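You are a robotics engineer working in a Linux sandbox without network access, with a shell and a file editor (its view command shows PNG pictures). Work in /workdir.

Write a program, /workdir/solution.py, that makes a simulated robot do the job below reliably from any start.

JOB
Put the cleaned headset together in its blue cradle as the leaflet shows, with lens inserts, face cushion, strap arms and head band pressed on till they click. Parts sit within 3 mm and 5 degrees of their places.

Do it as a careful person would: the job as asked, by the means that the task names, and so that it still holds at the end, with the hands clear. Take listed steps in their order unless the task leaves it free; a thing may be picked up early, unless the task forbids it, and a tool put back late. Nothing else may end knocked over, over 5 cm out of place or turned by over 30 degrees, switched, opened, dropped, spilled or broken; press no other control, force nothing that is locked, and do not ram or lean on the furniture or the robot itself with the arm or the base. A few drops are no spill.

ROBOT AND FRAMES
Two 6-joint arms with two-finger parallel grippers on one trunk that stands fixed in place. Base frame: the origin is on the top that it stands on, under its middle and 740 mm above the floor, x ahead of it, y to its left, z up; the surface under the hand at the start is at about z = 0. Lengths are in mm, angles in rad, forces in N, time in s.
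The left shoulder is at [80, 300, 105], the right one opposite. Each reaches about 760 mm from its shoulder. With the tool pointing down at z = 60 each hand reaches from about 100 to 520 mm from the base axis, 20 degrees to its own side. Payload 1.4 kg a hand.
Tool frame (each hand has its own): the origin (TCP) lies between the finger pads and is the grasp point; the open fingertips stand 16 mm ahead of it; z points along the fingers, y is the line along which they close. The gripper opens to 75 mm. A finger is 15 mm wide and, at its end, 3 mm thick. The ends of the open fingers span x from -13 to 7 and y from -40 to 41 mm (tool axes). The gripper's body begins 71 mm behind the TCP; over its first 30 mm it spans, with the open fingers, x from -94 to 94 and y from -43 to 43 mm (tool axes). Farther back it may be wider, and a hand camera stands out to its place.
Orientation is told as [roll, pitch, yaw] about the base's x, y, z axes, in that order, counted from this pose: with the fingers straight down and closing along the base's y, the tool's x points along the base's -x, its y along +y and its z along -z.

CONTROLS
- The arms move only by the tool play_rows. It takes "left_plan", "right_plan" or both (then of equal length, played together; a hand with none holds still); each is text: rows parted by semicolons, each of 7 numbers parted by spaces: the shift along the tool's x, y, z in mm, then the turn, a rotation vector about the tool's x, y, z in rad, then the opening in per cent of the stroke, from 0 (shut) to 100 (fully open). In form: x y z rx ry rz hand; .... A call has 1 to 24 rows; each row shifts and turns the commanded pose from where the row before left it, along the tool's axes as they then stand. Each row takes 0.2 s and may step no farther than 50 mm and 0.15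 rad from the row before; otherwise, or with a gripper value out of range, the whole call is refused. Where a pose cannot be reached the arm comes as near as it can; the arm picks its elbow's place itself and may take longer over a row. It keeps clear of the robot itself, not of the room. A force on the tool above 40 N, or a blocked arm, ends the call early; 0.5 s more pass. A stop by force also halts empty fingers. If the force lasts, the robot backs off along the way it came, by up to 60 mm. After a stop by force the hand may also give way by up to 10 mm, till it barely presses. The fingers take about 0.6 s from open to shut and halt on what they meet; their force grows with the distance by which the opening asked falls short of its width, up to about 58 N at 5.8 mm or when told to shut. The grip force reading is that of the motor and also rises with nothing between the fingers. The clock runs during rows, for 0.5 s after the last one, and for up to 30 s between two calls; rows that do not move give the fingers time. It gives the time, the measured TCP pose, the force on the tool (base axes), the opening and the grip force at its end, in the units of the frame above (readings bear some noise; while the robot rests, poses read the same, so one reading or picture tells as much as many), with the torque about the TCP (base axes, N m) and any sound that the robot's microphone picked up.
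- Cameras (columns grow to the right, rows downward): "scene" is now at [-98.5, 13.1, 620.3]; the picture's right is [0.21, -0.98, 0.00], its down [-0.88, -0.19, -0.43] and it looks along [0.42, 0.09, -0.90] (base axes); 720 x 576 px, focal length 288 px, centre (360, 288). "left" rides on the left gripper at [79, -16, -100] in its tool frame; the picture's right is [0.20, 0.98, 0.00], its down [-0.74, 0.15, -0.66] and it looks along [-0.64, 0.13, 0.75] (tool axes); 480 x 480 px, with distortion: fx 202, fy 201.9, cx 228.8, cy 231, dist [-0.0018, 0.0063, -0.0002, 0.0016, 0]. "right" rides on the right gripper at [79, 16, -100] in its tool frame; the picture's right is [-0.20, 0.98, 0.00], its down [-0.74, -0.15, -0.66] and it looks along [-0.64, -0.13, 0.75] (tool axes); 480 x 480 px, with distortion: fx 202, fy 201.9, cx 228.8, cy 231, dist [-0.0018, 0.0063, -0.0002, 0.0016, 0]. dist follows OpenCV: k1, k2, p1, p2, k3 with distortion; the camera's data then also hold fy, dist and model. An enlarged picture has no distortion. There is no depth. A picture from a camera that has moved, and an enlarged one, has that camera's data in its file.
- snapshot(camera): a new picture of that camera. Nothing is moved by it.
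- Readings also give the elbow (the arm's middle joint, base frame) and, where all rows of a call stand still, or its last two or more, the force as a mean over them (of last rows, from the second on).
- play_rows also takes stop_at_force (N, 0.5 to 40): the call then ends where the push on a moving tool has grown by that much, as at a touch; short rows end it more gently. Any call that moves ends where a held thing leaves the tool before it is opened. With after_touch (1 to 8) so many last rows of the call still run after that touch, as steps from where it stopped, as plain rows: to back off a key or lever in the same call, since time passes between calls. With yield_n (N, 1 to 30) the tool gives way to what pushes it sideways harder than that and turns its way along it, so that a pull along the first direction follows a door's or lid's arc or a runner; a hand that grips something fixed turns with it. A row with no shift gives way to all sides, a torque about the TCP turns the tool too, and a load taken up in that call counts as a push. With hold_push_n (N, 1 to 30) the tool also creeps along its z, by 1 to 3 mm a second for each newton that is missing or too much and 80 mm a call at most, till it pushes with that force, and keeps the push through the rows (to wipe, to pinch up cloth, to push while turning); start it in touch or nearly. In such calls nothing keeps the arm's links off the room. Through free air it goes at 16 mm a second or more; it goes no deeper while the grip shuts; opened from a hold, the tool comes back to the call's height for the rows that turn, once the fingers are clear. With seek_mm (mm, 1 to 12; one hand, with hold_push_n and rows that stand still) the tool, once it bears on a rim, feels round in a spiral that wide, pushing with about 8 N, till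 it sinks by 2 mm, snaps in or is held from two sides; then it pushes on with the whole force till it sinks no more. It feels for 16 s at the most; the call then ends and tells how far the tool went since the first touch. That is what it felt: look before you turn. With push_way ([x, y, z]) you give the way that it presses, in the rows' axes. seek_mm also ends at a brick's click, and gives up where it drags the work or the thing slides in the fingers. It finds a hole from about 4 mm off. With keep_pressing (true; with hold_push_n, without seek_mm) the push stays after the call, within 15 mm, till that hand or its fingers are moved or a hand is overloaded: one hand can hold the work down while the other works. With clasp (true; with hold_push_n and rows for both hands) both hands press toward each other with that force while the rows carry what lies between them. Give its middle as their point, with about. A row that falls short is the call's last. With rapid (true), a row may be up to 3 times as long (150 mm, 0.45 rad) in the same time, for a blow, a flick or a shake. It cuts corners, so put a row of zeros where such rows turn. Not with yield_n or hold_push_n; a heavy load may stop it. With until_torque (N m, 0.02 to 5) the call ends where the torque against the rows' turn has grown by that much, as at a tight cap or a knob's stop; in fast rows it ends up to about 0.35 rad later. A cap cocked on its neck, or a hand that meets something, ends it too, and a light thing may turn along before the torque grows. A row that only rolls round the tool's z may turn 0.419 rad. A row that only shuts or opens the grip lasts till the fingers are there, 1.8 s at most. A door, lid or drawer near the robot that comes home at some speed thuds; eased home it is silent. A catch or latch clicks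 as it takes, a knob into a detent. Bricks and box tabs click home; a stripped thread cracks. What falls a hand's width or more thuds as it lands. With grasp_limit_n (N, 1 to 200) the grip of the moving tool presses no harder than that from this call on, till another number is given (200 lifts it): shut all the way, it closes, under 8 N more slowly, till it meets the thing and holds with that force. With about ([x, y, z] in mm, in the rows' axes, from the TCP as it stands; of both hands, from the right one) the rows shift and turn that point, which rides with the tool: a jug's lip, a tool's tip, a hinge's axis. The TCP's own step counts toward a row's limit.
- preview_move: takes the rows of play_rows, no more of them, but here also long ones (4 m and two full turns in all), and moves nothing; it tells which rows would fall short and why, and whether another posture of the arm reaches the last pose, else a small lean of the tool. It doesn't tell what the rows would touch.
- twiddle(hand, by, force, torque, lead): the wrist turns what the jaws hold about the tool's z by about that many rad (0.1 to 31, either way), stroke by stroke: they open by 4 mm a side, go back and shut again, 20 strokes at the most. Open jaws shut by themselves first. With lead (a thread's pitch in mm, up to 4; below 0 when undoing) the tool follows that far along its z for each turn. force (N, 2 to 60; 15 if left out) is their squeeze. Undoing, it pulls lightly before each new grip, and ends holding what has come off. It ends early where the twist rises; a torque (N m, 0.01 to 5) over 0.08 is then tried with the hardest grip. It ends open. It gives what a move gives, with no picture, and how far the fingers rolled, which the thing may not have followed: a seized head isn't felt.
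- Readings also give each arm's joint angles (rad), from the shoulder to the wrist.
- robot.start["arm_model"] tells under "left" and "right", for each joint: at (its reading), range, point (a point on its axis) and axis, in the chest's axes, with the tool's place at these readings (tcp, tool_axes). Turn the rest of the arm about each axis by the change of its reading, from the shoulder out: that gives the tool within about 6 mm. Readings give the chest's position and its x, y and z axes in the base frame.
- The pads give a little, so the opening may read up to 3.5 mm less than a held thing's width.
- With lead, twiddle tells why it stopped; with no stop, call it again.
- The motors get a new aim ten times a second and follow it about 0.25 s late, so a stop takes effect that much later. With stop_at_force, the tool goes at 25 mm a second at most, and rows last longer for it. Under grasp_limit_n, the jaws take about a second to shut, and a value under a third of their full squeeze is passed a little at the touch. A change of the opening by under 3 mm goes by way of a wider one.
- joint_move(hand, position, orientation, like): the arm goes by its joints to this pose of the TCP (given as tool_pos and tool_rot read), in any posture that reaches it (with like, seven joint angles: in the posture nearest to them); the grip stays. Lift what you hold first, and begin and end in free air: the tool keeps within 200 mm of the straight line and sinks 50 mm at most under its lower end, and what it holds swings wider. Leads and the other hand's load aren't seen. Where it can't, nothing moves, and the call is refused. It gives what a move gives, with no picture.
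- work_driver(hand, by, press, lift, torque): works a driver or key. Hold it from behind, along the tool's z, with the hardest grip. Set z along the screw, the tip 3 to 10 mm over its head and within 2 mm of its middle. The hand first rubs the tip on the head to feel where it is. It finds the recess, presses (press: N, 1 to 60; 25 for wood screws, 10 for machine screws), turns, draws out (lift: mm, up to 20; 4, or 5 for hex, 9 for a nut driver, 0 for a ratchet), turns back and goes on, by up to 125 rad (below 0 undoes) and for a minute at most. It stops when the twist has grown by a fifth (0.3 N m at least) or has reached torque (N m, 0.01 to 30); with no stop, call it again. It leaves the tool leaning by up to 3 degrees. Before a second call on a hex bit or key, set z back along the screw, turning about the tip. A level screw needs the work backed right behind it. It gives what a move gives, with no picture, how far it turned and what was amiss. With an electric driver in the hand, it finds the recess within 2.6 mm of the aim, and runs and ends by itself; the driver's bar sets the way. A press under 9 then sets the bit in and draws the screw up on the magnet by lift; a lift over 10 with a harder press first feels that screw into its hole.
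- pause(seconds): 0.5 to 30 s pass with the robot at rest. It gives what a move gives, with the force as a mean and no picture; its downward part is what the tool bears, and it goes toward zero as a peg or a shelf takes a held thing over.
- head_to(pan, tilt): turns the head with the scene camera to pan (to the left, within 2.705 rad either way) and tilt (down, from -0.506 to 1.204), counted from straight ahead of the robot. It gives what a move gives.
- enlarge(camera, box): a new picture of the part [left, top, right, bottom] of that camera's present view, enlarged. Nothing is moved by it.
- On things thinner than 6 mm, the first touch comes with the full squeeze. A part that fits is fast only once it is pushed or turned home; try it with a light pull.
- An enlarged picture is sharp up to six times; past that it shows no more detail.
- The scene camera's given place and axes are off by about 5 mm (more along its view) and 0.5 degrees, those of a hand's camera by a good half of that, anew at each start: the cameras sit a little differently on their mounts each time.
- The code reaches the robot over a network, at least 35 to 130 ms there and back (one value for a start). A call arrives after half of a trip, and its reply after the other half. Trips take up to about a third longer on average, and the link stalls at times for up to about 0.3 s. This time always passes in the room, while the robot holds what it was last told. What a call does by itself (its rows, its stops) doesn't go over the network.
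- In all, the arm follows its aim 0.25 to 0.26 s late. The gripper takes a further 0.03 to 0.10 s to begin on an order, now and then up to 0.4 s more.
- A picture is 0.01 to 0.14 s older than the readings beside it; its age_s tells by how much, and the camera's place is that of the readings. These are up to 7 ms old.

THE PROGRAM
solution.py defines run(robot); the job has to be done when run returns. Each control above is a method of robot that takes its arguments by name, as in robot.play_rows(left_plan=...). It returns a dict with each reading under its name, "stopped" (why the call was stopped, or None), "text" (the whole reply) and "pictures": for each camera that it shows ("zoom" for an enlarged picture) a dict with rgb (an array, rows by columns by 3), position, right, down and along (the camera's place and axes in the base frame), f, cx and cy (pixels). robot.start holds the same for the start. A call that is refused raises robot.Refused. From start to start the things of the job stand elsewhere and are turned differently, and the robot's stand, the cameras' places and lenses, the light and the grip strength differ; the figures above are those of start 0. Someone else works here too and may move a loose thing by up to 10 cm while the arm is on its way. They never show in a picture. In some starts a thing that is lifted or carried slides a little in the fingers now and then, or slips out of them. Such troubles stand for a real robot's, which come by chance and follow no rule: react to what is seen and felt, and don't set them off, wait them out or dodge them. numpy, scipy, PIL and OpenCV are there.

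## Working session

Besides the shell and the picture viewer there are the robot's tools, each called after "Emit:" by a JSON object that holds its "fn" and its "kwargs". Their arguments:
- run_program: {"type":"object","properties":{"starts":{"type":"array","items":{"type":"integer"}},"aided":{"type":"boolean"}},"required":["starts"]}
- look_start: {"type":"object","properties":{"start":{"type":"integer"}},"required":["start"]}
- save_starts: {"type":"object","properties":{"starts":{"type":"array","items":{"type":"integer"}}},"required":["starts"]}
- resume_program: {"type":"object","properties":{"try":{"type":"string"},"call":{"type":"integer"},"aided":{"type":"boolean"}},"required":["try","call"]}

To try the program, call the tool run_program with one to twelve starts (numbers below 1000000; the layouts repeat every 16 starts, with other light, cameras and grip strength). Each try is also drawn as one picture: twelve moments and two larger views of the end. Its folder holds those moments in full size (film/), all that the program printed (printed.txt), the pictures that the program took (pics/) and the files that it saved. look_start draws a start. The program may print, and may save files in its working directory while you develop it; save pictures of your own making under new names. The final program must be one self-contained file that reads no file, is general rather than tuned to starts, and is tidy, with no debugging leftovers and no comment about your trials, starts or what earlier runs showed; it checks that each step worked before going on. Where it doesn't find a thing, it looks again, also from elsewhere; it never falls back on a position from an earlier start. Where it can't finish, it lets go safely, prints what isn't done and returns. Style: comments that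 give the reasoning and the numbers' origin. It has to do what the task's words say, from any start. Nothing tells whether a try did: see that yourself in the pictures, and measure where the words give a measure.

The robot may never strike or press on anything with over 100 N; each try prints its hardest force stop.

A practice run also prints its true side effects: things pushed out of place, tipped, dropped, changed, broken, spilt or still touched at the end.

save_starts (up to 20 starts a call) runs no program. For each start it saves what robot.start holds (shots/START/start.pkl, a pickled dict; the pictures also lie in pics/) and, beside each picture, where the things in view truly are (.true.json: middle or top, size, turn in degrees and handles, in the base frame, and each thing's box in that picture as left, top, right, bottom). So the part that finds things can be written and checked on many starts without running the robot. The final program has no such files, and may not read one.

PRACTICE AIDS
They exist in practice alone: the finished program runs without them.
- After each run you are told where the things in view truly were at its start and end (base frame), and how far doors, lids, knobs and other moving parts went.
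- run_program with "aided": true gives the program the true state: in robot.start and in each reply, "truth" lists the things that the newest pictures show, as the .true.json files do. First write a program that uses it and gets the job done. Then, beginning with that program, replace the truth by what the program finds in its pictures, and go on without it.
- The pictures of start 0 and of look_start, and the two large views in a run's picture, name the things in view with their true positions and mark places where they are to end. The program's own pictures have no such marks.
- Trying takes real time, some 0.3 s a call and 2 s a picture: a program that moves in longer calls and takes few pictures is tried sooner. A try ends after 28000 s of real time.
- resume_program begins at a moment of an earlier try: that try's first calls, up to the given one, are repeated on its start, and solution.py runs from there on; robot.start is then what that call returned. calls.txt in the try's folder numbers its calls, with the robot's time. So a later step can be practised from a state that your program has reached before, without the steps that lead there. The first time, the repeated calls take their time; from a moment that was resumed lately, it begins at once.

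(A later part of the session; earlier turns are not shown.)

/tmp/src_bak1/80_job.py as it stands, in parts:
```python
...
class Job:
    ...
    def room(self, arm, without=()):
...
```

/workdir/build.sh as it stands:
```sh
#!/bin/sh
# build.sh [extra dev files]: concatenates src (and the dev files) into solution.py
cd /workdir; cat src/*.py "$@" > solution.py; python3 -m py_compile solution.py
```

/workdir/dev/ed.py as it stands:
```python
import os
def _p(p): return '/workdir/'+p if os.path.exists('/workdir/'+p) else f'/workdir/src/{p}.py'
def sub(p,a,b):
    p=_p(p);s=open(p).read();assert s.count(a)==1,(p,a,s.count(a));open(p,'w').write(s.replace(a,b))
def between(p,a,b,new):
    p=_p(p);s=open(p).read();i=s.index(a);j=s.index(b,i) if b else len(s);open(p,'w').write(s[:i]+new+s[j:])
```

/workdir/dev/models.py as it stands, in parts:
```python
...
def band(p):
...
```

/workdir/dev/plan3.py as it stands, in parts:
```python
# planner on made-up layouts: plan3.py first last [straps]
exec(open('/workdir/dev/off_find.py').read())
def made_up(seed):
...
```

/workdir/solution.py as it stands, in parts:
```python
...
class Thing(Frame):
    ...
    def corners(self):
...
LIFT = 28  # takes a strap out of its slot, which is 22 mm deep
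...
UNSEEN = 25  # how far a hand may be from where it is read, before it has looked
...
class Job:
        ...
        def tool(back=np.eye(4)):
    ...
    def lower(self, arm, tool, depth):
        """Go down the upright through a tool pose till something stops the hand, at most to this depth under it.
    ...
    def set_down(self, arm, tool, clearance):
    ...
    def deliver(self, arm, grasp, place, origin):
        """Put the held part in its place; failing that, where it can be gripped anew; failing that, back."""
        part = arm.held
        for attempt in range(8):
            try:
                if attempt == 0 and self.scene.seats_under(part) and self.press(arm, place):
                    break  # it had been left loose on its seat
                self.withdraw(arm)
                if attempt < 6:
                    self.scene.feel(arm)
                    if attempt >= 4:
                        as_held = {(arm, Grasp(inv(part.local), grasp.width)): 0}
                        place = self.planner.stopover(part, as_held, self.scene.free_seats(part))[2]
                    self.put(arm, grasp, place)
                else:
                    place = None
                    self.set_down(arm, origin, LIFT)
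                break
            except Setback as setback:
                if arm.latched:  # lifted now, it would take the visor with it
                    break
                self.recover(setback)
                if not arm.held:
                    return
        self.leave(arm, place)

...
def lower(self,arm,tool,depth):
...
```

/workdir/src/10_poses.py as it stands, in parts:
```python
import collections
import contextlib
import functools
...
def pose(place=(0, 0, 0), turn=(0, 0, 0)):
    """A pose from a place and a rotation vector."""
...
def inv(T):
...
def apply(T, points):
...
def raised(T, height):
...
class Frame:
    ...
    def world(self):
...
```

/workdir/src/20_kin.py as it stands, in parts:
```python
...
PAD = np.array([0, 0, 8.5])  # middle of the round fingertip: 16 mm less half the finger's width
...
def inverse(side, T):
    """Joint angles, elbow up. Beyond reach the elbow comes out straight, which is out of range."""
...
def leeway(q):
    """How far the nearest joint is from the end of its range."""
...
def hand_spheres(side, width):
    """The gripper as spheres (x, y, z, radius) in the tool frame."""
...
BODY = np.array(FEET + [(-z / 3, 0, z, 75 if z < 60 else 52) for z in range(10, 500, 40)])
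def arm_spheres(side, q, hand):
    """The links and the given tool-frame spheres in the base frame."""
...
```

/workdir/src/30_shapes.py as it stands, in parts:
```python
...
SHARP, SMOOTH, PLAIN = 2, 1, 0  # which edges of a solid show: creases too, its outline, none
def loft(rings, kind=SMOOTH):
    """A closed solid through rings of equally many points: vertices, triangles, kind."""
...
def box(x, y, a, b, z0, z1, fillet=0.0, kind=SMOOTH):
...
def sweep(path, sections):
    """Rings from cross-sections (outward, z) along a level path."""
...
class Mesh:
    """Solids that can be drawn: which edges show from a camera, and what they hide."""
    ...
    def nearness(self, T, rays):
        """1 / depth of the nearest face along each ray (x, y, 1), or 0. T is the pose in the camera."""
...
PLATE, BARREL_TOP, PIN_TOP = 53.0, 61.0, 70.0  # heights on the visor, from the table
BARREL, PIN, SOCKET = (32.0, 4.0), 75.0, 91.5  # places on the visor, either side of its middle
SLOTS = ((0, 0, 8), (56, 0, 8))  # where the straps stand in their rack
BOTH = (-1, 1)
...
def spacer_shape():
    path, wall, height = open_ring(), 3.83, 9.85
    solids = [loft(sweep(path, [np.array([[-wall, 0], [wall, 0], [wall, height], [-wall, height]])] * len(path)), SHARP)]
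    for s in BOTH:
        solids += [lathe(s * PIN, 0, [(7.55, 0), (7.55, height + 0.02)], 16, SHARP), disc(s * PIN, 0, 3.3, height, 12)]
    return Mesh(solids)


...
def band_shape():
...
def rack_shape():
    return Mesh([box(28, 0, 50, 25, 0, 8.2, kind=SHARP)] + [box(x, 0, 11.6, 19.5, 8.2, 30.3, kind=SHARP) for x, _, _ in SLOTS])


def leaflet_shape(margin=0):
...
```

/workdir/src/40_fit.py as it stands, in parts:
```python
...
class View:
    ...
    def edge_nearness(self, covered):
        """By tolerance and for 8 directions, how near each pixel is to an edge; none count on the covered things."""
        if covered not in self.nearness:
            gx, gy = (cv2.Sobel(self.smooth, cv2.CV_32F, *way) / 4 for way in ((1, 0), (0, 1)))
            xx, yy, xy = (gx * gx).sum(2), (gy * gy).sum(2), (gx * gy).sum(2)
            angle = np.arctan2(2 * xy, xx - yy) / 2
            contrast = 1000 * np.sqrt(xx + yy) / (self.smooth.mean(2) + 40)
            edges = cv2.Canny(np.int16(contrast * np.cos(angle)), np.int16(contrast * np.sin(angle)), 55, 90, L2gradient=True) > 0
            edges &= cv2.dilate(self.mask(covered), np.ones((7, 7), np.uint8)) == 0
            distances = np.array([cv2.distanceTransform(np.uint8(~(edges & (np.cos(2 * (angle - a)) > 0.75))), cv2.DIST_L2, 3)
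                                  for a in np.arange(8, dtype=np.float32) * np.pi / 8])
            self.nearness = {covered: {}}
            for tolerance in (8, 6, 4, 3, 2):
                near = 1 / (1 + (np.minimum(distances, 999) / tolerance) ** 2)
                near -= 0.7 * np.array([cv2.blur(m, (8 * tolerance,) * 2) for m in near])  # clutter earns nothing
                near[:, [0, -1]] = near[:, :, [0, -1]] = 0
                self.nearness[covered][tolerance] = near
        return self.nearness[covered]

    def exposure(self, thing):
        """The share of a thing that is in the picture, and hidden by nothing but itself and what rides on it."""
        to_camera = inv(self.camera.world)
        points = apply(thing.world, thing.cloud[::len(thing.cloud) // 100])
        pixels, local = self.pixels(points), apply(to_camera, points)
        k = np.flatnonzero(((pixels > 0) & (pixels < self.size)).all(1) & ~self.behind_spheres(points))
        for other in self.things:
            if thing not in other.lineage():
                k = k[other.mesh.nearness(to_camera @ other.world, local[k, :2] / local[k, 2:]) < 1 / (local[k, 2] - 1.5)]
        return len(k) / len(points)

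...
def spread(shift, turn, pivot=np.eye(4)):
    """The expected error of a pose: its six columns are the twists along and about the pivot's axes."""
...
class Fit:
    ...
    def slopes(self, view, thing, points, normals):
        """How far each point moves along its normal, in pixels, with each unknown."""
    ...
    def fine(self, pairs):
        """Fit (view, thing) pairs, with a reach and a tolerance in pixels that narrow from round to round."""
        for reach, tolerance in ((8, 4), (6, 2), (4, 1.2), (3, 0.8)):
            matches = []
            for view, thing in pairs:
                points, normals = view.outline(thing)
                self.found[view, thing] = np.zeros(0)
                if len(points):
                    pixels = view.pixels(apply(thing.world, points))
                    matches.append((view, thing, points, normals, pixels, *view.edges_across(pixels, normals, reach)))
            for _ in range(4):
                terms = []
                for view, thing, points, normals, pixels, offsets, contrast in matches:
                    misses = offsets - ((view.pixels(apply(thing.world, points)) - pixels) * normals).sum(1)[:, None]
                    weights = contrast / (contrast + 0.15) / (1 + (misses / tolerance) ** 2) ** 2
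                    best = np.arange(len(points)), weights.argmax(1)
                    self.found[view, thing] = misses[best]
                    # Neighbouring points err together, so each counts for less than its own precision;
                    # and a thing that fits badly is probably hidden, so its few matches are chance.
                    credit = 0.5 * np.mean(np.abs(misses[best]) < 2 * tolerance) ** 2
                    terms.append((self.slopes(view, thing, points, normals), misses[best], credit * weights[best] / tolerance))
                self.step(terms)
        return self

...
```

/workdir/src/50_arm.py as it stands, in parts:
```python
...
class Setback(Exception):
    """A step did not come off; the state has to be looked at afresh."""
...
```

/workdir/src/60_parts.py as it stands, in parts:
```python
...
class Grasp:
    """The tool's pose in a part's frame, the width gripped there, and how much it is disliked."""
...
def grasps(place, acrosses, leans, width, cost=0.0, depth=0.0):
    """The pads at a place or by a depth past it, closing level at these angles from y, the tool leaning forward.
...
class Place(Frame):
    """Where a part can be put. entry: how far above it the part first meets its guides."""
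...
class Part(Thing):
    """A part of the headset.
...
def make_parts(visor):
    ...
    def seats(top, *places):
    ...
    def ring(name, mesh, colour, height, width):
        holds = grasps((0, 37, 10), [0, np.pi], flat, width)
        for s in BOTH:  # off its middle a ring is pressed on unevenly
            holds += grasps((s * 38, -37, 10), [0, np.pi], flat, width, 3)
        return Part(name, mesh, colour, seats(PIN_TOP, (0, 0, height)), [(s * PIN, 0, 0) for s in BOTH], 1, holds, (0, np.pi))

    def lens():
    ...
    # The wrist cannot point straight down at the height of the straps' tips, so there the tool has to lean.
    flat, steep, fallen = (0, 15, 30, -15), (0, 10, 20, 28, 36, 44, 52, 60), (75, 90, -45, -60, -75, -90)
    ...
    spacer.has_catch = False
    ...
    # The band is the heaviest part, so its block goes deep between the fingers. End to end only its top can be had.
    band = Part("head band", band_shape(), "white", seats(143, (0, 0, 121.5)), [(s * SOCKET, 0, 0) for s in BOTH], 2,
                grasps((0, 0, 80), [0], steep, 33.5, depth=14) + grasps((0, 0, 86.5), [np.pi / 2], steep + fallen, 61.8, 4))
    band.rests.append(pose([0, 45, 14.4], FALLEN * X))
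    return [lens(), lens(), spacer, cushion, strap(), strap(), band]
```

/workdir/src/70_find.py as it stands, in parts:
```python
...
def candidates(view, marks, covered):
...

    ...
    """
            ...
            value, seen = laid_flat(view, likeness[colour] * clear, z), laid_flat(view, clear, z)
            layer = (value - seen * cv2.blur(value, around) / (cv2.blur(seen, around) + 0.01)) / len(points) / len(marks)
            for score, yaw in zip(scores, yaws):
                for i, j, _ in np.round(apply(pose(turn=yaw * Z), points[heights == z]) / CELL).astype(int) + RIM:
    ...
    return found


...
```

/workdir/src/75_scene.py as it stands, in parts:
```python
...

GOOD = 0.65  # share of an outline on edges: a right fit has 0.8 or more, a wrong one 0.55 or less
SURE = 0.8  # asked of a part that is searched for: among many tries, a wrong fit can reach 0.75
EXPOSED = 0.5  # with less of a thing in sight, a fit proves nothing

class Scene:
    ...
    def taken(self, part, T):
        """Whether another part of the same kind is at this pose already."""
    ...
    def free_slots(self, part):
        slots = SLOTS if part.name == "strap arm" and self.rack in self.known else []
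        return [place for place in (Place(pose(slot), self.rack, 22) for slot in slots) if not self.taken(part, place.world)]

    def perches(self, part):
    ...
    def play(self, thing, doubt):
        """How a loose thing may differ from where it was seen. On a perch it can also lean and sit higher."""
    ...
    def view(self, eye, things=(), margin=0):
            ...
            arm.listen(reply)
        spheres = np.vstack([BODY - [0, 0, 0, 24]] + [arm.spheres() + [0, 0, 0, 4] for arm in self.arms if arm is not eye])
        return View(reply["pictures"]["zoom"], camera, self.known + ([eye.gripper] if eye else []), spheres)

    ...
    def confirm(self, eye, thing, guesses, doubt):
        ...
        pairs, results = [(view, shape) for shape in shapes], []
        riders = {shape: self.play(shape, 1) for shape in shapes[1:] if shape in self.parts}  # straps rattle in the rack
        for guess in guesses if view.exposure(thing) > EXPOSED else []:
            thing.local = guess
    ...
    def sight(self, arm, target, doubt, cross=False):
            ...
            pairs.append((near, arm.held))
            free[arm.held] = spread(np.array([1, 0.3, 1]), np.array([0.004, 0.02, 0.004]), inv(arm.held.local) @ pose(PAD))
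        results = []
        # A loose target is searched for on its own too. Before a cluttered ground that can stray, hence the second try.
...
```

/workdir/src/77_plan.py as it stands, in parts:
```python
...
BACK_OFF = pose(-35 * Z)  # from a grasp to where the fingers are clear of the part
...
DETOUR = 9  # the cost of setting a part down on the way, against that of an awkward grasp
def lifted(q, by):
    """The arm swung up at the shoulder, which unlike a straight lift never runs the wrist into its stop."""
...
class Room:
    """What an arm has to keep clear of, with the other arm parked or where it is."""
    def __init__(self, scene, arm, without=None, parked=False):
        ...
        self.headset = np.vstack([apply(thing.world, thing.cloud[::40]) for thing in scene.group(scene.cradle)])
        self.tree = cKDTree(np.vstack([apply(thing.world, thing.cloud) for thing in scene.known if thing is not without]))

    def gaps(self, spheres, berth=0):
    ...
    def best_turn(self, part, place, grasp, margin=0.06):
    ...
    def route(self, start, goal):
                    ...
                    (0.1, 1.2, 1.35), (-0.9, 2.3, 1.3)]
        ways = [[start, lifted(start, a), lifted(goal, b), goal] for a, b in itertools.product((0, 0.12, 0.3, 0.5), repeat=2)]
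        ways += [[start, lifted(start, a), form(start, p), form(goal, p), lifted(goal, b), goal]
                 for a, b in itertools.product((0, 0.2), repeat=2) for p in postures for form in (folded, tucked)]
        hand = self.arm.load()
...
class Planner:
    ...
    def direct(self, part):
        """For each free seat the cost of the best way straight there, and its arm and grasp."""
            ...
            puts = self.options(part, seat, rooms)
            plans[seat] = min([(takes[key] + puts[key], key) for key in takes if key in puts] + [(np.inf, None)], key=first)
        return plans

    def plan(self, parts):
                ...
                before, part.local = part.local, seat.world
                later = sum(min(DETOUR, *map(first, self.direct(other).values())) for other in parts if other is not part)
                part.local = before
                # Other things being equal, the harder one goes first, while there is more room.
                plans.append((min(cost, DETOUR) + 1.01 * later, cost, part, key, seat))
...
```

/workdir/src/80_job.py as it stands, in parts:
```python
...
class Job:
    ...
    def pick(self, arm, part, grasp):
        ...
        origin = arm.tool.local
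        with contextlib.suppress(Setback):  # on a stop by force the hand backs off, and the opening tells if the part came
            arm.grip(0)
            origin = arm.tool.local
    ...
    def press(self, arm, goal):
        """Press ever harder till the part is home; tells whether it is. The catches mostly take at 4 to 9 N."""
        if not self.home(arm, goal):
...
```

```bash
cd /workdir && cat > /tmp/e.py <<'EOF'
import sys; sys.path.insert(0,'/workdir/dev')
from ed import *
sub('10_poses','import collections\n','''"""Put the headset together in its cradle, in the leaflet's order: lenses, spacer, cushion, strap arms, band.

The arms' readings are several millimetres and degrees off, and the guides take up about 2 mm. So nothing
is placed by the readings alone. Each thing has a model of its shape, which is laid on the edges in the
pictures. One such fit tells where the hand, the part in it and its seat are to each other, and the hand is
then moved by the difference. A part counts as fitted once its catch has been heard to snap.

Whatever does not come off raises a Setback. The hand then backs out, the parts are looked for afresh, and
the step is planned anew.
"""

import collections
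''')
sub('30_shapes','''    solids = [loft(sweep(path, [np.array([[-wall, 0], [wall, 0], [wall, height], [-wall, height]])] * len(path)), SHARP)]
''','''    section = np.array([[-wall, 0], [wall, 0], [wall, height], [-wall, height]])
    solids = [loft(sweep(path, [section] * len(path)), SHARP)]
''')
sub('30_shapes','''    return Mesh([box(28, 0, 50, 25, 0, 8.2, kind=SHARP)] + [box(x, 0, 11.6, 19.5, 8.2, 30.3, kind=SHARP) for x, _, _ in SLOTS])
''','''    return Mesh([box(28, 0, 50, 25, 0, 8.2, kind=SHARP)]
                + [box(x, 0, 11.6, 19.5, 8.2, 30.3, kind=SHARP) for x, _, _ in SLOTS])
''')
sub('40_fit','''            edges = cv2.Canny(np.int16(contrast * np.cos(angle)), np.int16(contrast * np.sin(angle)), 55, 90, L2gradient=True) > 0
''','''            dx, dy = np.int16(contrast * np.cos(angle)), np.int16(contrast * np.sin(angle))
            edges = cv2.Canny(dx, dy, 55, 90, L2gradient=True) > 0
''')
sub('40_fit','''            distances = np.array([cv2.distanceTransform(np.uint8(~(edges & (np.cos(2 * (angle - a)) > 0.75))), cv2.DIST_L2, 3)
                                  for a in np.arange(8, dtype=np.float32) * np.pi / 8])
''','''            by_way = [edges & (np.cos(2 * (angle - a)) > 0.75) for a in np.arange(8, dtype=np.float32) * np.pi / 8]
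            distances = np.array([cv2.distanceTransform(np.uint8(~some), cv2.DIST_L2, 3) for some in by_way])
''')
sub('40_fit','''                k = k[other.mesh.nearness(to_camera @ other.world, local[k, :2] / local[k, 2:]) < 1 / (local[k, 2] - 1.5)]
''','''                near = other.mesh.nearness(to_camera @ other.world, local[k, :2] / local[k, 2:])
                k = k[near < 1 / (local[k, 2] - 1.5)]
''')
sub('40_fit','''                    terms.append((self.slopes(view, thing, points, normals), misses[best], credit * weights[best] / tolerance))
''','''                    slopes = self.slopes(view, thing, points, normals)
                    terms.append((slopes, misses[best], credit * weights[best] / tolerance))
''')
sub('60_parts','''        return Part(name, mesh, colour, seats(PIN_TOP, (0, 0, height)), [(s * PIN, 0, 0) for s in BOTH], 1, holds, (0, np.pi))
''','''        holes = [(s * PIN, 0, 0) for s in BOTH]
        return Part(name, mesh, colour, seats(PIN_TOP, (0, 0, height)), holes, 1, holds, (0, np.pi))
''')
sub('60_parts','''    band = Part("head band", band_shape(), "white", seats(143, (0, 0, 121.5)), [(s * SOCKET, 0, 0) for s in BOTH], 2,
                grasps((0, 0, 80), [0], steep, 33.5, depth=14) + grasps((0, 0, 86.5), [np.pi / 2], steep + fallen, 61.8, 4))
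''','''    band = Part("head band", band_shape(), "white", seats(143, (0, 0, 121.5)), [(s * SOCKET, 0, 0) for s in BOTH], 2,
                grasps((0, 0, 80), [0], steep, 33.5, depth=14)
                + grasps((0, 0, 86.5), [np.pi / 2], steep + fallen, 61.8, 4))
''')
sub('70_find','''            layer = (value - seen * cv2.blur(value, around) / (cv2.blur(seen, around) + 0.01)) / len(points) / len(marks)
''','''            usual = seen * cv2.blur(value, around) / (cv2.blur(seen, around) + 0.01)
            layer = (value - usual) / len(points) / len(marks)
''')
sub('75_scene','''        return [place for place in (Place(pose(slot), self.rack, 22) for slot in slots) if not self.taken(part, place.world)]
''','''        places = [Place(pose(slot), self.rack, 22) for slot in slots]
        return [place for place in places if not self.taken(part, place.world)]
''')
sub('75_scene','''        spheres = np.vstack([BODY - [0, 0, 0, 24]] + [arm.spheres() + [0, 0, 0, 4] for arm in self.arms if arm is not eye])
''','''        others = [arm.spheres() + [0, 0, 0, 4] for arm in self.arms if arm is not eye]
        spheres = np.vstack([BODY - [0, 0, 0, 24]] + others)
''')
sub('75_scene','''        riders = {shape: self.play(shape, 1) for shape in shapes[1:] if shape in self.parts}  # straps rattle in the rack
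''','''        riders = {shape: self.play(shape, 1) for shape in shapes[1:] if shape in self.parts}  # straps lean in the rack
''')
sub('75_scene','''            free[arm.held] = spread(np.array([1, 0.3, 1]), np.array([0.004, 0.02, 0.004]), inv(arm.held.local) @ pose(PAD))
''','''            pads = inv(arm.held.local) @ pose(PAD)
            free[arm.held] = spread(np.array([1, 0.3, 1]), np.array([0.004, 0.02, 0.004]), pads)
''')
sub('75_scene','''GOOD = 0.65  # share of an outline on edges: a right fit has 0.8 or more, a wrong one 0.55 or less
SURE = 0.8  # asked of a part that is searched for: among many tries, a wrong fit can reach 0.75
''','''GOOD = 0.65  # share of an outline on edges: shade hides up to a fifth of them, and in clutter half match by chance
SURE = 0.8  # asked of a part that is searched for, since the best of many wrong guesses matches more
''')
sub('77_plan','''        self.tree = cKDTree(np.vstack([apply(thing.world, thing.cloud) for thing in scene.known if thing is not without]))
''','''        things = [thing for thing in scene.known if thing is not without]
        self.tree = cKDTree(np.vstack([apply(thing.world, thing.cloud) for thing in things]))
''')
sub('77_plan','''        ways = [[start, lifted(start, a), lifted(goal, b), goal] for a, b in itertools.product((0, 0.12, 0.3, 0.5), repeat=2)]
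''','''        ways = [[start, lifted(start, a), lifted(goal, b), goal]
                for a, b in itertools.product((0, 0.12, 0.3, 0.5), repeat=2)]
''')
sub('77_plan','''            plans[seat] = min([(takes[key] + puts[key], key) for key in takes if key in puts] + [(np.inf, None)], key=first)
''','''            ways = [(takes[key] + puts[key], key) for key in takes if key in puts]
            plans[seat] = min(ways, key=first, default=(np.inf, None))
''')
sub('77_plan','''                later = sum(min(DETOUR, *map(first, self.direct(other).values())) for other in parts if other is not part)
''','''                later = sum(min(DETOUR, *map(first, self.direct(other).values()))
                            for other in parts if other is not part)
''')
sub('80_job','''        with contextlib.suppress(Setback):  # on a stop by force the hand backs off, and the opening tells if the part came
''','''        with contextlib.suppress(Setback):  # on a stop by force the hand backs off; the opening tells if the part came
''')
sub('80_job','The catches mostly take at 4 to 9 N.','A catch needs 4 to 10 N.')
EOF
python /tmp/e.py && awk 'length>120{print FILENAME":"FNR": "length}' src/*.py; ./build.sh; grep -n "def deliver" -A28 src/80_job.py | head -5
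```

```text
243:    def deliver(self, arm, grasp, place, origin):
244-        """Put the held part in its place; failing that, where it can be gripped anew; failing that, back."""
245-        part = arm.held
246-        for attempt in range(8):
247-            try:
```

```bash
cd /workdir && cat > /tmp/e.py <<'EOF'
import sys; sys.path.insert(0,'/workdir/dev')
from ed import *
sub('80_job','''        """Put the held part in its place; failing that, where it can be gripped anew; failing that, back."""
        part = arm.held
        for attempt in range(8):
''','''        """Put the held part in its place; failing that, where it can be gripped anew, or back, or straight down."""
        part = arm.held
        for attempt in range(9):
''')
sub('80_job','''                else:
                    place = None
                    self.set_down(arm, origin, LIFT)
                break
''','''                elif attempt < 8:
                    place = None
                    self.set_down(arm, origin, LIFT)
                else:
                    self.lower(arm, arm.tool.local, part.corners()[:, 2].min() + UNSEEN)
                break
''')
EOF
python /tmp/e.py && ./build.sh && wc solution.py && rm -rf /tmp/src_bak8 && cp -r src /tmp/src_bak8
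```

```text
 1837 12053 93436 solution.py
```

Emit:
{"fn": "run_program", "kwargs": {"starts": [100,101,102,103,104,105,106,107,108,109,110,111]}}

```text
start 100: the program ran to its end; ended at 614 s after 391 calls; force stops 0; side effects: none; picture: runs/030_start100/film.png
truly, at the start (base frame, mm): spacer frame middle [418.0, 375.0, 5.0], turned -84.0 degrees; lens insert middle [438.0, 115.0, 7.0], turned 38.0 degrees; strap arm middle [243.0, -67.0, 68.0], turned -116.0 degrees; lens insert middle [242.0, 304.0, 7.0], turned -98.0 degrees; strap arm middle [218.0, -117.0, 68.0], turned -116.0 degrees; face cushion middle [405.0, -128.0, 16.0], turned -75.0 degrees; head band middle [396.0, -264.0, 46.0], turned -6.0 degrees; headset visor middle [310.0, 100.0, 39.0], turned -90.0 degrees; leaflet middle [607.0, 111.0, 133.0], turned -89.0 degrees; slotted block middle [231.0, -92.0, 15.0], turned -116.0 degrees
truly, at the end (base frame, mm): spacer frame middle [310.0, 100.0, 58.0], turned -89.0 degrees; lens insert middle [314.0, 132.0, 60.0], turned 161.0 degrees; strap arm middle [309.0, 191.0, 83.0], turned -90.0 degrees; lens insert middle [314.0, 68.0, 60.0], turned -79.0 degrees; strap arm middle [311.0, 8.0, 83.0], turned -90.0 degrees; face cushion middle [310.0, 100.0, 79.0], turned -90.0 degrees; head band middle [310.0, 100.0, 167.0], turned 90.0 degrees; headset visor middle [310.0, 100.0, 39.0], turned -90.0 degrees; slotted block middle [231.0, -94.0, 15.0], turned -116.0 degrees; leaflet middle [607.0, 111.0, 133.0], turned -89.0 degrees
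something keeps the head band from its place
the head band cannot be put there as it lies in the fingers
the head band cannot be put there as it lies in the fingers
the head band cannot be put there as it lies in the fingers
The headset is together.

start 101: the program ran to its end; ended at 564 s after 341 calls; force stops 0; side effects: none; picture: runs/030_start101/film.png
truly, at the start (base frame, mm): spacer frame middle [180.0, 483.0, 5.0], turned 4.0 degrees; lens insert middle [321.0, 507.0, 7.0], turned 125.0 degrees; strap arm middle [225.0, 42.0, 68.0], turned -54.0 degrees; lens insert middle [400.0, 566.0, 7.0], turned 72.0 degrees; strap arm middle [258.0, -3.0, 68.0], turned -54.0 degrees; face cushion middle [253.0, -205.0, 16.0], turned 30.0 degrees; head band middle [427.0, 8.0, 46.0], turned 73.0 degrees; slotted block middle [242.0, 20.0, 15.0], turned -54.0 degrees; headset visor middle [310.0, 250.0, 39.0], turned -90.0 degrees
truly, at the end (base frame, mm): spacer frame middle [310.0, 250.0, 58.0], turned -90.0 degrees; lens insert middle [314.0, 218.0, 60.0], turned -50.0 degrees; strap arm middle [310.0, 342.0, 83.0], turned 91.0 degrees; lens insert middle [314.0, 282.0, 60.0], turned 122.0 degrees; strap arm middle [310.0, 159.0, 83.0], turned -89.0 degrees; face cushion middle [310.0, 250.0, 79.0], turned -90.0 degrees; head band middle [310.0, 250.0, 167.0], turned 90.0 degrees; headset visor middle [310.0, 250.0, 39.0], turned -90.0 degrees; leaflet middle [612.0, 320.0, 133.0], turned -90.0 degrees; slotted block middle [244.0, 17.0, 15.0], turned -54.0 degrees
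The headset is together.

start 102: the program ran to its end; ended at 511 s after 314 calls; force stops 0; side effects: none; picture: runs/030_start102/film.png
truly, at the start (base frame, mm): spacer frame middle [353.0, 350.0, 5.0], turned -121.0 degrees; lens insert middle [167.0, 162.0, 7.0], turned 108.0 degrees; strap arm middle [204.0, -42.0, 68.0], turned -103.0 degrees; lens insert middle [185.0, 249.0, 7.0], turned 33.0 degrees; strap arm middle [191.0, -97.0, 68.0], turned -103.0 degrees; face cushion middle [442.0, -71.0, 16.0], turned -75.0 degrees; head band middle [366.0, -213.0, 46.0], turned -8.0 degrees; headset visor middle [310.0, 100.0, 39.0], turned -90.0 degrees; leaflet middle [619.0, 100.0, 133.0], turned -90.0 degrees; slotted block middle [198.0, -69.0, 15.0], turned -103.0 degrees
truly, at the end (base frame, mm): spacer frame middle [310.0, 99.0, 58.0], turned -90.0 degrees; lens insert middle [313.0, 68.0, 60.0], turned -47.0 degrees; strap arm middle [309.0, 191.0, 83.0], turned -90.0 degrees; lens insert middle [313.0, 132.0, 60.0], turned -90.0 degrees; strap arm middle [310.0, 8.0, 83.0], turned -90.0 degrees; face cushion middle [309.0, 100.0, 79.0], turned -90.0 degrees; head band middle [309.0, 100.0, 167.0], turned 90.0 degrees; headset visor middle [309.0, 100.0, 39.0], turned -90.0 degrees; slotted block middle [198.0, -73.0, 15.0], turned -103.0 degrees
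The headset is together.

start 103: the program ran to its end; ended at 555 s after 360 calls; force stops 0; side effects: none; picture: runs/030_start103/film.png
truly, at the start (base frame, mm): spacer frame middle [225.0, 148.0, 5.0], turned 32.0 degrees; lens insert middle [514.0, -219.0, 7.0], turned -65.0 degrees; strap arm middle [489.0, -299.0, 68.0], turned -42.0 degrees; lens insert middle [222.0, -292.0, 7.0], turned 136.0 degrees; strap arm middle [531.0, -336.0, 68.0], turned -42.0 degrees; face cushion middle [486.0, -528.0, 16.0], turned 145.0 degrees; head band middle [328.0, -382.0, 46.0], turned 3.0 degrees; leaflet middle [543.0, 49.0, 133.0], turned -45.0 degrees
truly, at the end (base frame, mm): spacer frame middle [325.0, -170.0, 58.0], turned -45.0 degrees; lens insert middle [305.0, -144.0, 60.0], turned -86.0 degrees; strap arm middle [389.0, -234.0, 83.0], turned -45.0 degrees; lens insert middle [350.0, -189.0, 60.0], turned 154.0 degrees; strap arm middle [260.0, -105.0, 83.0], turned -45.0 degrees; face cushion middle [325.0, -170.0, 79.0], turned -45.0 degrees; head band middle [325.0, -170.0, 167.0], turned 135.0 degrees; headset visor middle [325.0, -170.0, 39.0], turned -45.0 degrees; slotted block middle [512.0, -318.0, 15.0], turned -41.0 degrees; leaflet middle [543.0, 49.0, 133.0], turned -45.0 degrees
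The headset is together.

start 104: the program ran to its end; ended at 512 s after 317 calls; force stops 0; side effects: none; picture: runs/030_start104/film.png
truly, at the start (base frame, mm): spacer frame middle [306.0, 321.0, 5.0], turned 156.0 degrees; lens insert middle [403.0, 473.0, 7.0], turned -132.0 degrees; strap arm middle [187.0, 43.0, 68.0], turned -96.0 degrees; lens insert middle [200.0, 163.0, 7.0], turned -116.0 degrees; strap arm middle [181.0, -13.0, 68.0], turned -96.0 degrees; face cushion middle [406.0, -221.0, 16.0], turned 137.0 degrees; head band middle [241.0, -363.0, 46.0], turned 169.0 degrees; headset visor middle [310.0, 100.0, 39.0], turned -90.0 degrees; leaflet middle [602.0, 98.0, 133.0], turned -91.0 degrees; slotted block middle [184.0, 15.0, 15.0], turned -96.0 degrees
truly, at the end (base frame, mm): spacer frame middle [310.0, 100.0, 58.0], turned -90.0 degrees; lens insert middle [314.0, 132.0, 60.0], turned -99.0 degrees; strap arm middle [310.0, 8.0, 83.0], turned -89.0 degrees; lens insert middle [314.0, 68.0, 60.0], turned -10.0 degrees; strap arm middle [309.0, 191.0, 83.0], turned -90.0 degrees; face cushion middle [310.0, 100.0, 79.0], turned -90.0 degrees; head band middle [310.0, 100.0, 167.0], turned -90.0 degrees; headset visor middle [310.0, 100.0, 39.0], turned -90.0 degrees; slotted block middle [184.0, 12.0, 15.0], turned -96.0 degrees
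The headset is together.

start 105: the program ran to its end; ended at 589 s after 352 calls; force stops 0; side effects: none; picture: runs/030_start105/film.png
truly, at the start (base frame, mm): spacer frame middle [290.0, 551.0, 5.0], turned -135.0 degrees; lens insert middle [163.0, 150.0, 7.0], turned 31.0 degrees; strap arm middle [263.0, 91.0, 68.0], turned -94.0 degrees; strap arm middle [259.0, 36.0, 68.0], turned -94.0 degrees; face cushion middle [409.0, -99.0, 16.0], turned -26.0 degrees; head band middle [197.0, -158.0, 46.0], turned 65.0 degrees; slotted block middle [261.0, 63.0, 15.0], turned -94.0 degrees; headset visor middle [310.0, 250.0, 39.0], turned -90.0 degrees
truly, at the end (base frame, mm): spacer frame middle [310.0, 250.0, 58.0], turned -90.0 degrees; lens insert middle [314.0, 218.0, 60.0], turned 31.0 degrees; strap arm middle [310.0, 159.0, 83.0], turned -90.0 degrees; lens insert middle [314.0, 282.0, 60.0], turned -135.0 degrees; strap arm middle [310.0, 341.0, 83.0], turned -90.0 degrees; face cushion middle [310.0, 250.0, 79.0], turned -90.0 degrees; head band middle [310.0, 250.0, 167.0], turned 90.0 degrees; headset visor middle [310.0, 250.0, 39.0], turned -90.0 degrees; slotted block middle [262.0, 62.0, 15.0], turned -94.0 degrees; leaflet middle [596.0, 275.0, 133.0], turned -87.0 degrees
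The headset is together.

start 106: the program ran to its end; ended at 479 s after 293 calls; force stops 0; side effects: none; picture: runs/030_start106/film.png
truly, at the start (base frame, mm): spacer frame middle [410.0, 300.0, 5.0], turned -101.0 degrees; lens insert middle [460.0, 118.0, 7.0], turned -82.0 degrees; strap arm middle [316.0, -162.0, 68.0], turned -64.0 degrees; lens insert middle [191.0, 185.0, 7.0], turned 174.0 degrees; strap arm middle [341.0, -213.0, 68.0], turned -64.0 degrees; face cushion middle [435.0, -170.0, 16.0], turned -88.0 degrees; head band middle [369.0, -350.0, 46.0], turned 153.0 degrees; slotted block middle [328.0, -188.0, 15.0], turned -64.0 degrees; headset visor middle [310.0, 50.0, 39.0], turned -90.0 degrees; leaflet middle [619.0, 50.0, 133.0], turned -90.0 degrees
truly, at the end (base frame, mm): spacer frame middle [311.0, 50.0, 58.0], turned -90.0 degrees; lens insert middle [314.0, 18.0, 60.0], turned 102.0 degrees; strap arm middle [310.0, -42.0, 83.0], turned -90.0 degrees; lens insert middle [314.0, 82.0, 60.0], turned 175.0 degrees; strap arm middle [310.0, 141.0, 83.0], turned -89.0 degrees; face cushion middle [310.0, 50.0, 79.0], turned -90.0 degrees; head band middle [310.0, 50.0, 167.0], turned -90.0 degrees; slotted block middle [331.0, -186.0, 15.0], turned -66.0 degrees; headset visor middle [310.0, 50.0, 39.0], turned -90.0 degrees
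The headset is together.

start 107: the program ran to its end; ended at 458 s after 292 calls; force stops 0; side effects: none; picture: runs/030_start107/film.png
truly, at the start (base frame, mm): spacer frame middle [428.0, 327.0, 5.0], turned -74.0 degrees; lens insert middle [231.0, 259.0, 7.0], turned 98.0 degrees; strap arm middle [231.0, -158.0, 68.0], turned -90.0 degrees; strap arm middle [231.0, -214.0, 68.0], turned -90.0 degrees; face cushion middle [346.0, -175.0, 16.0], turned -94.0 degrees; head band middle [392.0, -333.0, 46.0], turned 165.0 degrees; slotted block middle [231.0, -186.0, 15.0], turned -90.0 degrees; headset visor middle [310.0, 50.0, 39.0], turned -90.0 degrees; leaflet middle [619.0, 50.0, 133.0], turned -90.0 degrees
truly, at the end (base frame, mm): spacer frame middle [310.0, 49.0, 58.0], turned -90.0 degrees; lens insert middle [314.0, 82.0, 60.0], turned -100.0 degrees; strap arm middle [310.0, 141.0, 83.0], turned -90.0 degrees; lens insert middle [314.0, 18.0, 60.0], turned -30.0 degrees; strap arm middle [310.0, -42.0, 83.0], turned -90.0 degrees; face cushion middle [310.0, 50.0, 79.0], turned -90.0 degrees; head band middle [310.0, 50.0, 167.0], turned -90.0 degrees; slotted block middle [233.0, -186.0, 15.0], turned -89.0 degrees; headset visor middle [310.0, 50.0, 39.0], turned -90.0 degrees
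The headset is together.

start 108: the program ran to its end; ended at 565 s after 344 calls; force stops 0; side effects: none; picture: runs/030_start108/film.png
truly, at the start (base frame, mm): spacer frame middle [387.0, 264.0, 5.0], turned -134.0 degrees; lens insert middle [240.0, 331.0, 7.0], turned 105.0 degrees; strap arm middle [394.0, -230.0, 68.0], turned -90.0 degrees; lens insert middle [132.0, 31.0, 7.0], turned 114.0 degrees; strap arm middle [394.0, -289.0, 68.0], turned -90.0 degrees; face cushion middle [427.0, -444.0, 16.0], turned 38.0 degrees; head band middle [150.0, -178.0, 46.0], turned -99.0 degrees; slotted block middle [394.0, -258.0, 15.0], turned -89.0 degrees; headset visor middle [310.0, -50.0, 39.0], turned -90.0 degrees; leaflet middle [617.0, -31.0, 133.0], turned -90.0 degrees
truly, at the end (base frame, mm): spacer frame middle [310.0, -50.0, 58.0], turned -90.0 degrees; lens insert middle [314.0, -18.0, 60.0], turned 100.0 degrees; strap arm middle [310.0, -141.0, 83.0], turned -90.0 degrees; lens insert middle [314.0, -82.0, 60.0], turned -108.0 degrees; strap arm middle [310.0, 42.0, 83.0], turned -90.0 degrees; face cushion middle [310.0, -50.0, 79.0], turned -90.0 degrees; head band middle [310.0, -50.0, 167.0], turned -90.0 degrees; slotted block middle [397.0, -258.0, 15.0], turned -91.0 degrees; headset visor middle [310.0, -50.0, 39.0], turned -90.0 degrees
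the fingers do not get round the lens insert
The headset is together.

start 109: the program ran to its end; ended at 655 s after 408 calls; force stops 0; side effects: none; picture: runs/030_start109/film.png
truly, at the start (base frame, mm): spacer frame middle [234.0, 500.0, 5.0], turned 104.0 degrees; lens insert middle [361.0, 98.0, 7.0], turned 171.0 degrees; strap arm middle [256.0, -50.0, 68.0], turned -101.0 degrees; lens insert middle [62.0, 114.0, 7.0], turned -69.0 degrees; strap arm middle [246.0, -105.0, 68.0], turned -101.0 degrees; face cushion middle [368.0, -222.0, 16.0], turned 20.0 degrees; head band middle [409.0, -74.0, 46.0], turned -3.0 degrees; leaflet middle [512.0, 229.0, 133.0], turned -89.0 degrees; headset visor middle [260.0, 150.0, 39.0], turned -90.0 degrees; slotted block middle [251.0, -77.0, 15.0], turned -101.0 degrees
truly, at the end (base frame, mm): spacer frame middle [260.0, 150.0, 58.0], turned -90.0 degrees; lens insert middle [264.0, 182.0, 60.0], turned 20.0 degrees; strap arm middle [260.0, 59.0, 83.0], turned -90.0 degrees; lens insert middle [264.0, 118.0, 60.0], turned -99.0 degrees; strap arm middle [260.0, 241.0, 83.0], turned -90.0 degrees; face cushion middle [260.0, 150.0, 79.0], turned -90.0 degrees; head band middle [260.0, 150.0, 167.0], turned 90.0 degrees; headset visor middle [260.0, 150.0, 39.0], turned -90.0 degrees; leaflet middle [512.0, 229.0, 133.0], turned -89.0 degrees; slotted block middle [251.0, -80.0, 15.0], turned -101.0 degrees
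the face cushion cannot be put there as it lies in the fingers
the face cushion cannot be put there as it lies in the fingers
the face cushion cannot be put there as it lies in the fingers
the face cushion cannot be put there as it lies in the fingers
no place to set the face cushion down
no place to set the face cushion down
the face cushion cannot be put there as it lies in the fingers
the face cushion cannot be put there as it lies in the fingers
the face cushion cannot be put there as it lies in the fingers
the face cushion cannot be put there as it lies in the fingers
no place to set the face cushion down
no place to set the face cushion down
The headset is together.

start 110: the program ran to its end; ended at 537 s after 343 calls; force stops 0; side effects: none; picture: runs/030_start110/film.png
truly, at the start (base frame, mm): spacer frame middle [223.0, 343.0, 5.0], turned -126.0 degrees; lens insert middle [110.0, 123.0, 7.0], turned -60.0 degrees; strap arm middle [162.0, -127.0, 68.0], turned -79.0 degrees; lens insert middle [421.0, 222.0, 7.0], turned -96.0 degrees; strap arm middle [172.0, -182.0, 68.0], turned -79.0 degrees; face cushion middle [321.0, -192.0, 16.0], turned -90.0 degrees; head band middle [425.0, -379.0, 46.0], turned 48.0 degrees; headset visor middle [310.0, 50.0, 39.0], turned -90.0 degrees; slotted block middle [167.0, -154.0, 15.0], turned -79.0 degrees; leaflet middle [613.0, -12.0, 133.0], turned -91.0 degrees
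truly, at the end (base frame, mm): spacer frame middle [311.0, 50.0, 58.0], turned -90.0 degrees; lens insert middle [314.0, 82.0, 60.0], turned 150.0 degrees; strap arm middle [310.0, -41.0, 83.0], turned -90.0 degrees; lens insert middle [314.0, 18.0, 60.0], turned -60.0 degrees; strap arm middle [310.0, 141.0, 83.0], turned -90.0 degrees; face cushion middle [310.0, 50.0, 79.0], turned -90.0 degrees; head band middle [310.0, 50.0, 167.0], turned 90.0 degrees; slotted block middle [167.0, -152.0, 15.0], turned -79.0 degrees; headset visor middle [310.0, 50.0, 39.0], turned -90.0 degrees
the spacer frame is not seen where it should be
The headset is together.

start 111: the program ran to its end; ended at 471 s after 285 calls; force stops 0; side effects: none; picture: runs/030_start111/film.png
truly, at the start (base frame, mm): spacer frame middle [419.0, 344.0, 5.0], turned -43.0 degrees; lens insert middle [135.0, 111.0, 7.0], turned -122.0 degrees; strap arm middle [244.0, -156.0, 68.0], turned -93.0 degrees; lens insert middle [255.0, 258.0, 7.0], turned 90.0 degrees; strap arm middle [242.0, -212.0, 68.0], turned -93.0 degrees; face cushion middle [415.0, -129.0, 16.0], turned -171.0 degrees; head band middle [298.0, -386.0, 46.0], turned 1.0 degrees; slotted block middle [243.0, -184.0, 15.0], turned -93.0 degrees; headset visor middle [310.0, 50.0, 39.0], turned -90.0 degrees; leaflet middle [621.0, 31.0, 133.0], turned -90.0 degrees
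truly, at the end (base frame, mm): spacer frame middle [310.0, 50.0, 58.0], turned -90.0 degrees; lens insert middle [314.0, 82.0, 60.0], turned 94.0 degrees; strap arm middle [310.0, -42.0, 83.0], turned -90.0 degrees; lens insert middle [314.0, 18.0, 60.0], turned 171.0 degrees; strap arm middle [309.0, 141.0, 83.0], turned -89.0 degrees; face cushion middle [310.0, 50.0, 79.0], turned -90.0 degrees; head band middle [310.0, 50.0, 167.0], turned 90.0 degrees; slotted block middle [244.0, -182.0, 15.0], turned -93.0 degrees; headset visor middle [310.0, 50.0, 39.0], turned -90.0 degrees
The headset is together.
```

View /workdir/runs/030_start109/film.png

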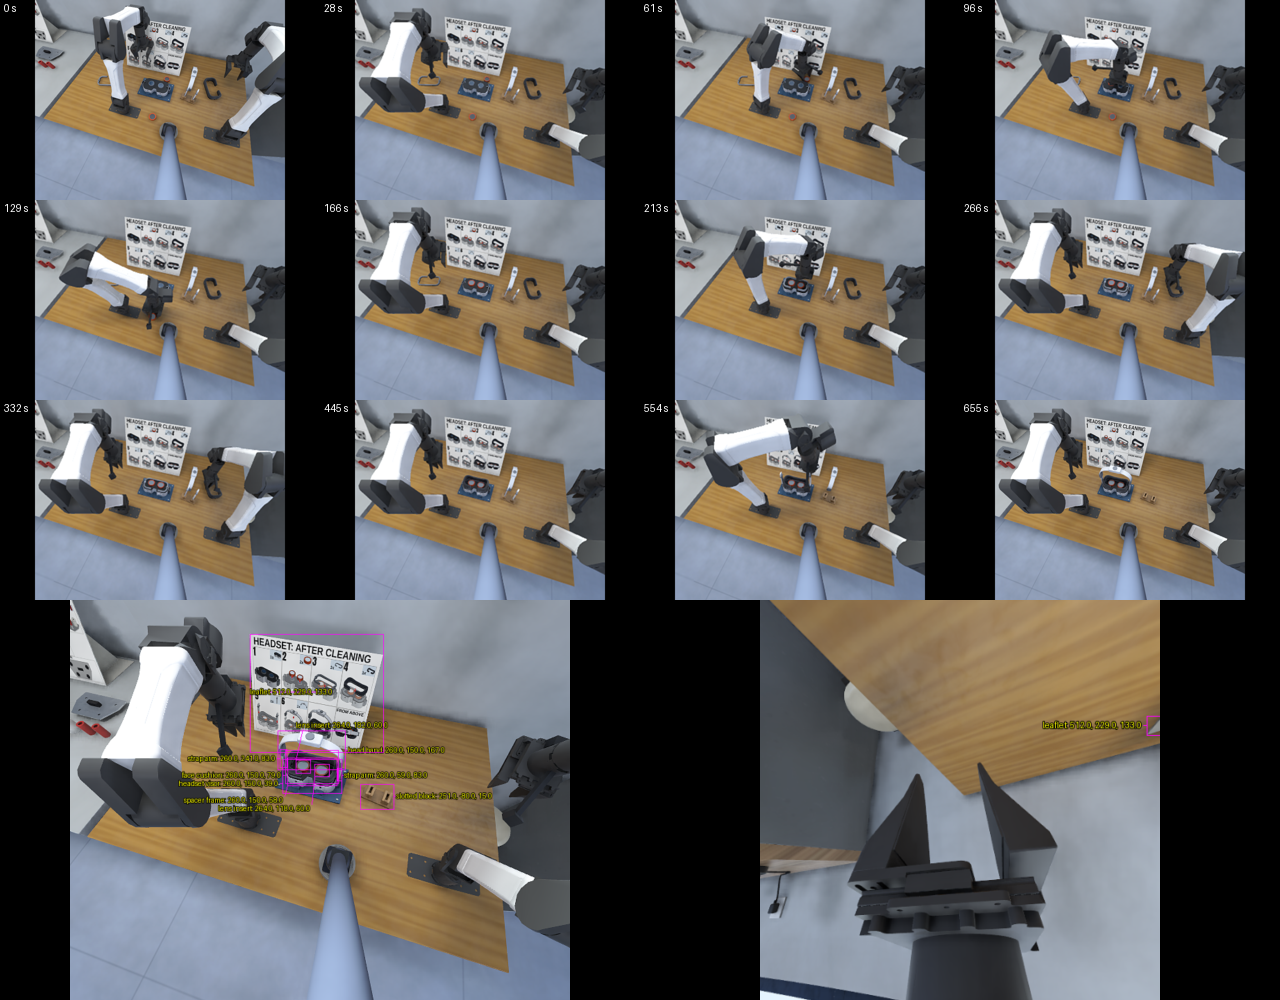

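```bash
cd /workdir && cp solution.py /tmp/final_030.py; ls runs/030_start109; head -c 600 runs/030_start109/calls.txt; for d in runs/030_*; do echo $d $(grep -c -i snap $d/calls.txt) $(grep -c -i "pop" $d/calls.txt); done | head -3
```

```text
calls.txt
film
film.png
pics
printed.txt
solution.py
1 3.6 s play_rows
2 3.7 s enlarge
3 7.5 s play_rows
4 7.5 s enlarge
5 10.9 s play_rows
6 14.1 s play_rows
7 14.1 s enlarge
8 14.7 s enlarge
9 15.9 s enlarge
10 16.9 s enlarge
11 18.0 s enlarge
12 18.6 s enlarge
13 19.2 s enlarge
14 19.6 s enlarge
15 23.9 s play_rows
16 24.0 s enlarge
17 28.2 s play_rows
18 33.4 s play_rows
19 33.5 s enlarge
20 38.9 s play_rows
21 39.0 s enlarge
22 39.3 s enlarge
23 39.7 s enlarge
24 40.0 s enlarge
25 40.3 s enlarge
26 40.6 s enlarge
27 40.9 s enlarge
28 54.2 s play_rows
29 55.4 s play_rows
30 55.5 s enlarge
31 57.9 s play_rows
32 58.0 s enlarge
33 60.5 s play_runs/030_start100 0 0
runs/030_start101 0 0
runs/030_start102 0 0
```

```bash
cd /workdir && cat > dev/why.py <<'EOF'


_put=Job.put
def put(self,arm,grasp,place):
    part=arm.held;room=Room(self.scene,arm,part);g=Grasp(inv(part.local),grasp.width)
    if room.best_turn(part,place,g,0.02)[0]==np.inf:
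        for turn in part.turns[:2]:
            for nm,gg in (('plan',grasp),('held',g)):
                tool=place.world@turn@gg.tool;qs=[inverse(arm.side,T) for T in (tool,tool@BACK_OFF,raised(tool,place.entry+8))]
                gaps=room.gaps(np.array([arm_spheres(arm.side,q,hand_spheres(arm.side,grasp.width+6)) for q in qs]))
                print('  why',nm,'leeway %.3f %.3f %.3f'%tuple(leeway(q-arm.bias) for q in qs),'q',(qs[0]*100).round(),'bias',(arm.bias*1000).round(),'gap',gaps.min(1),gaps.argmin(1))
    _put(self,arm,grasp,place)
Job.put=put
EOF
./build.sh dev/hooks.py dev/why.py
```

```text
(no output)
```

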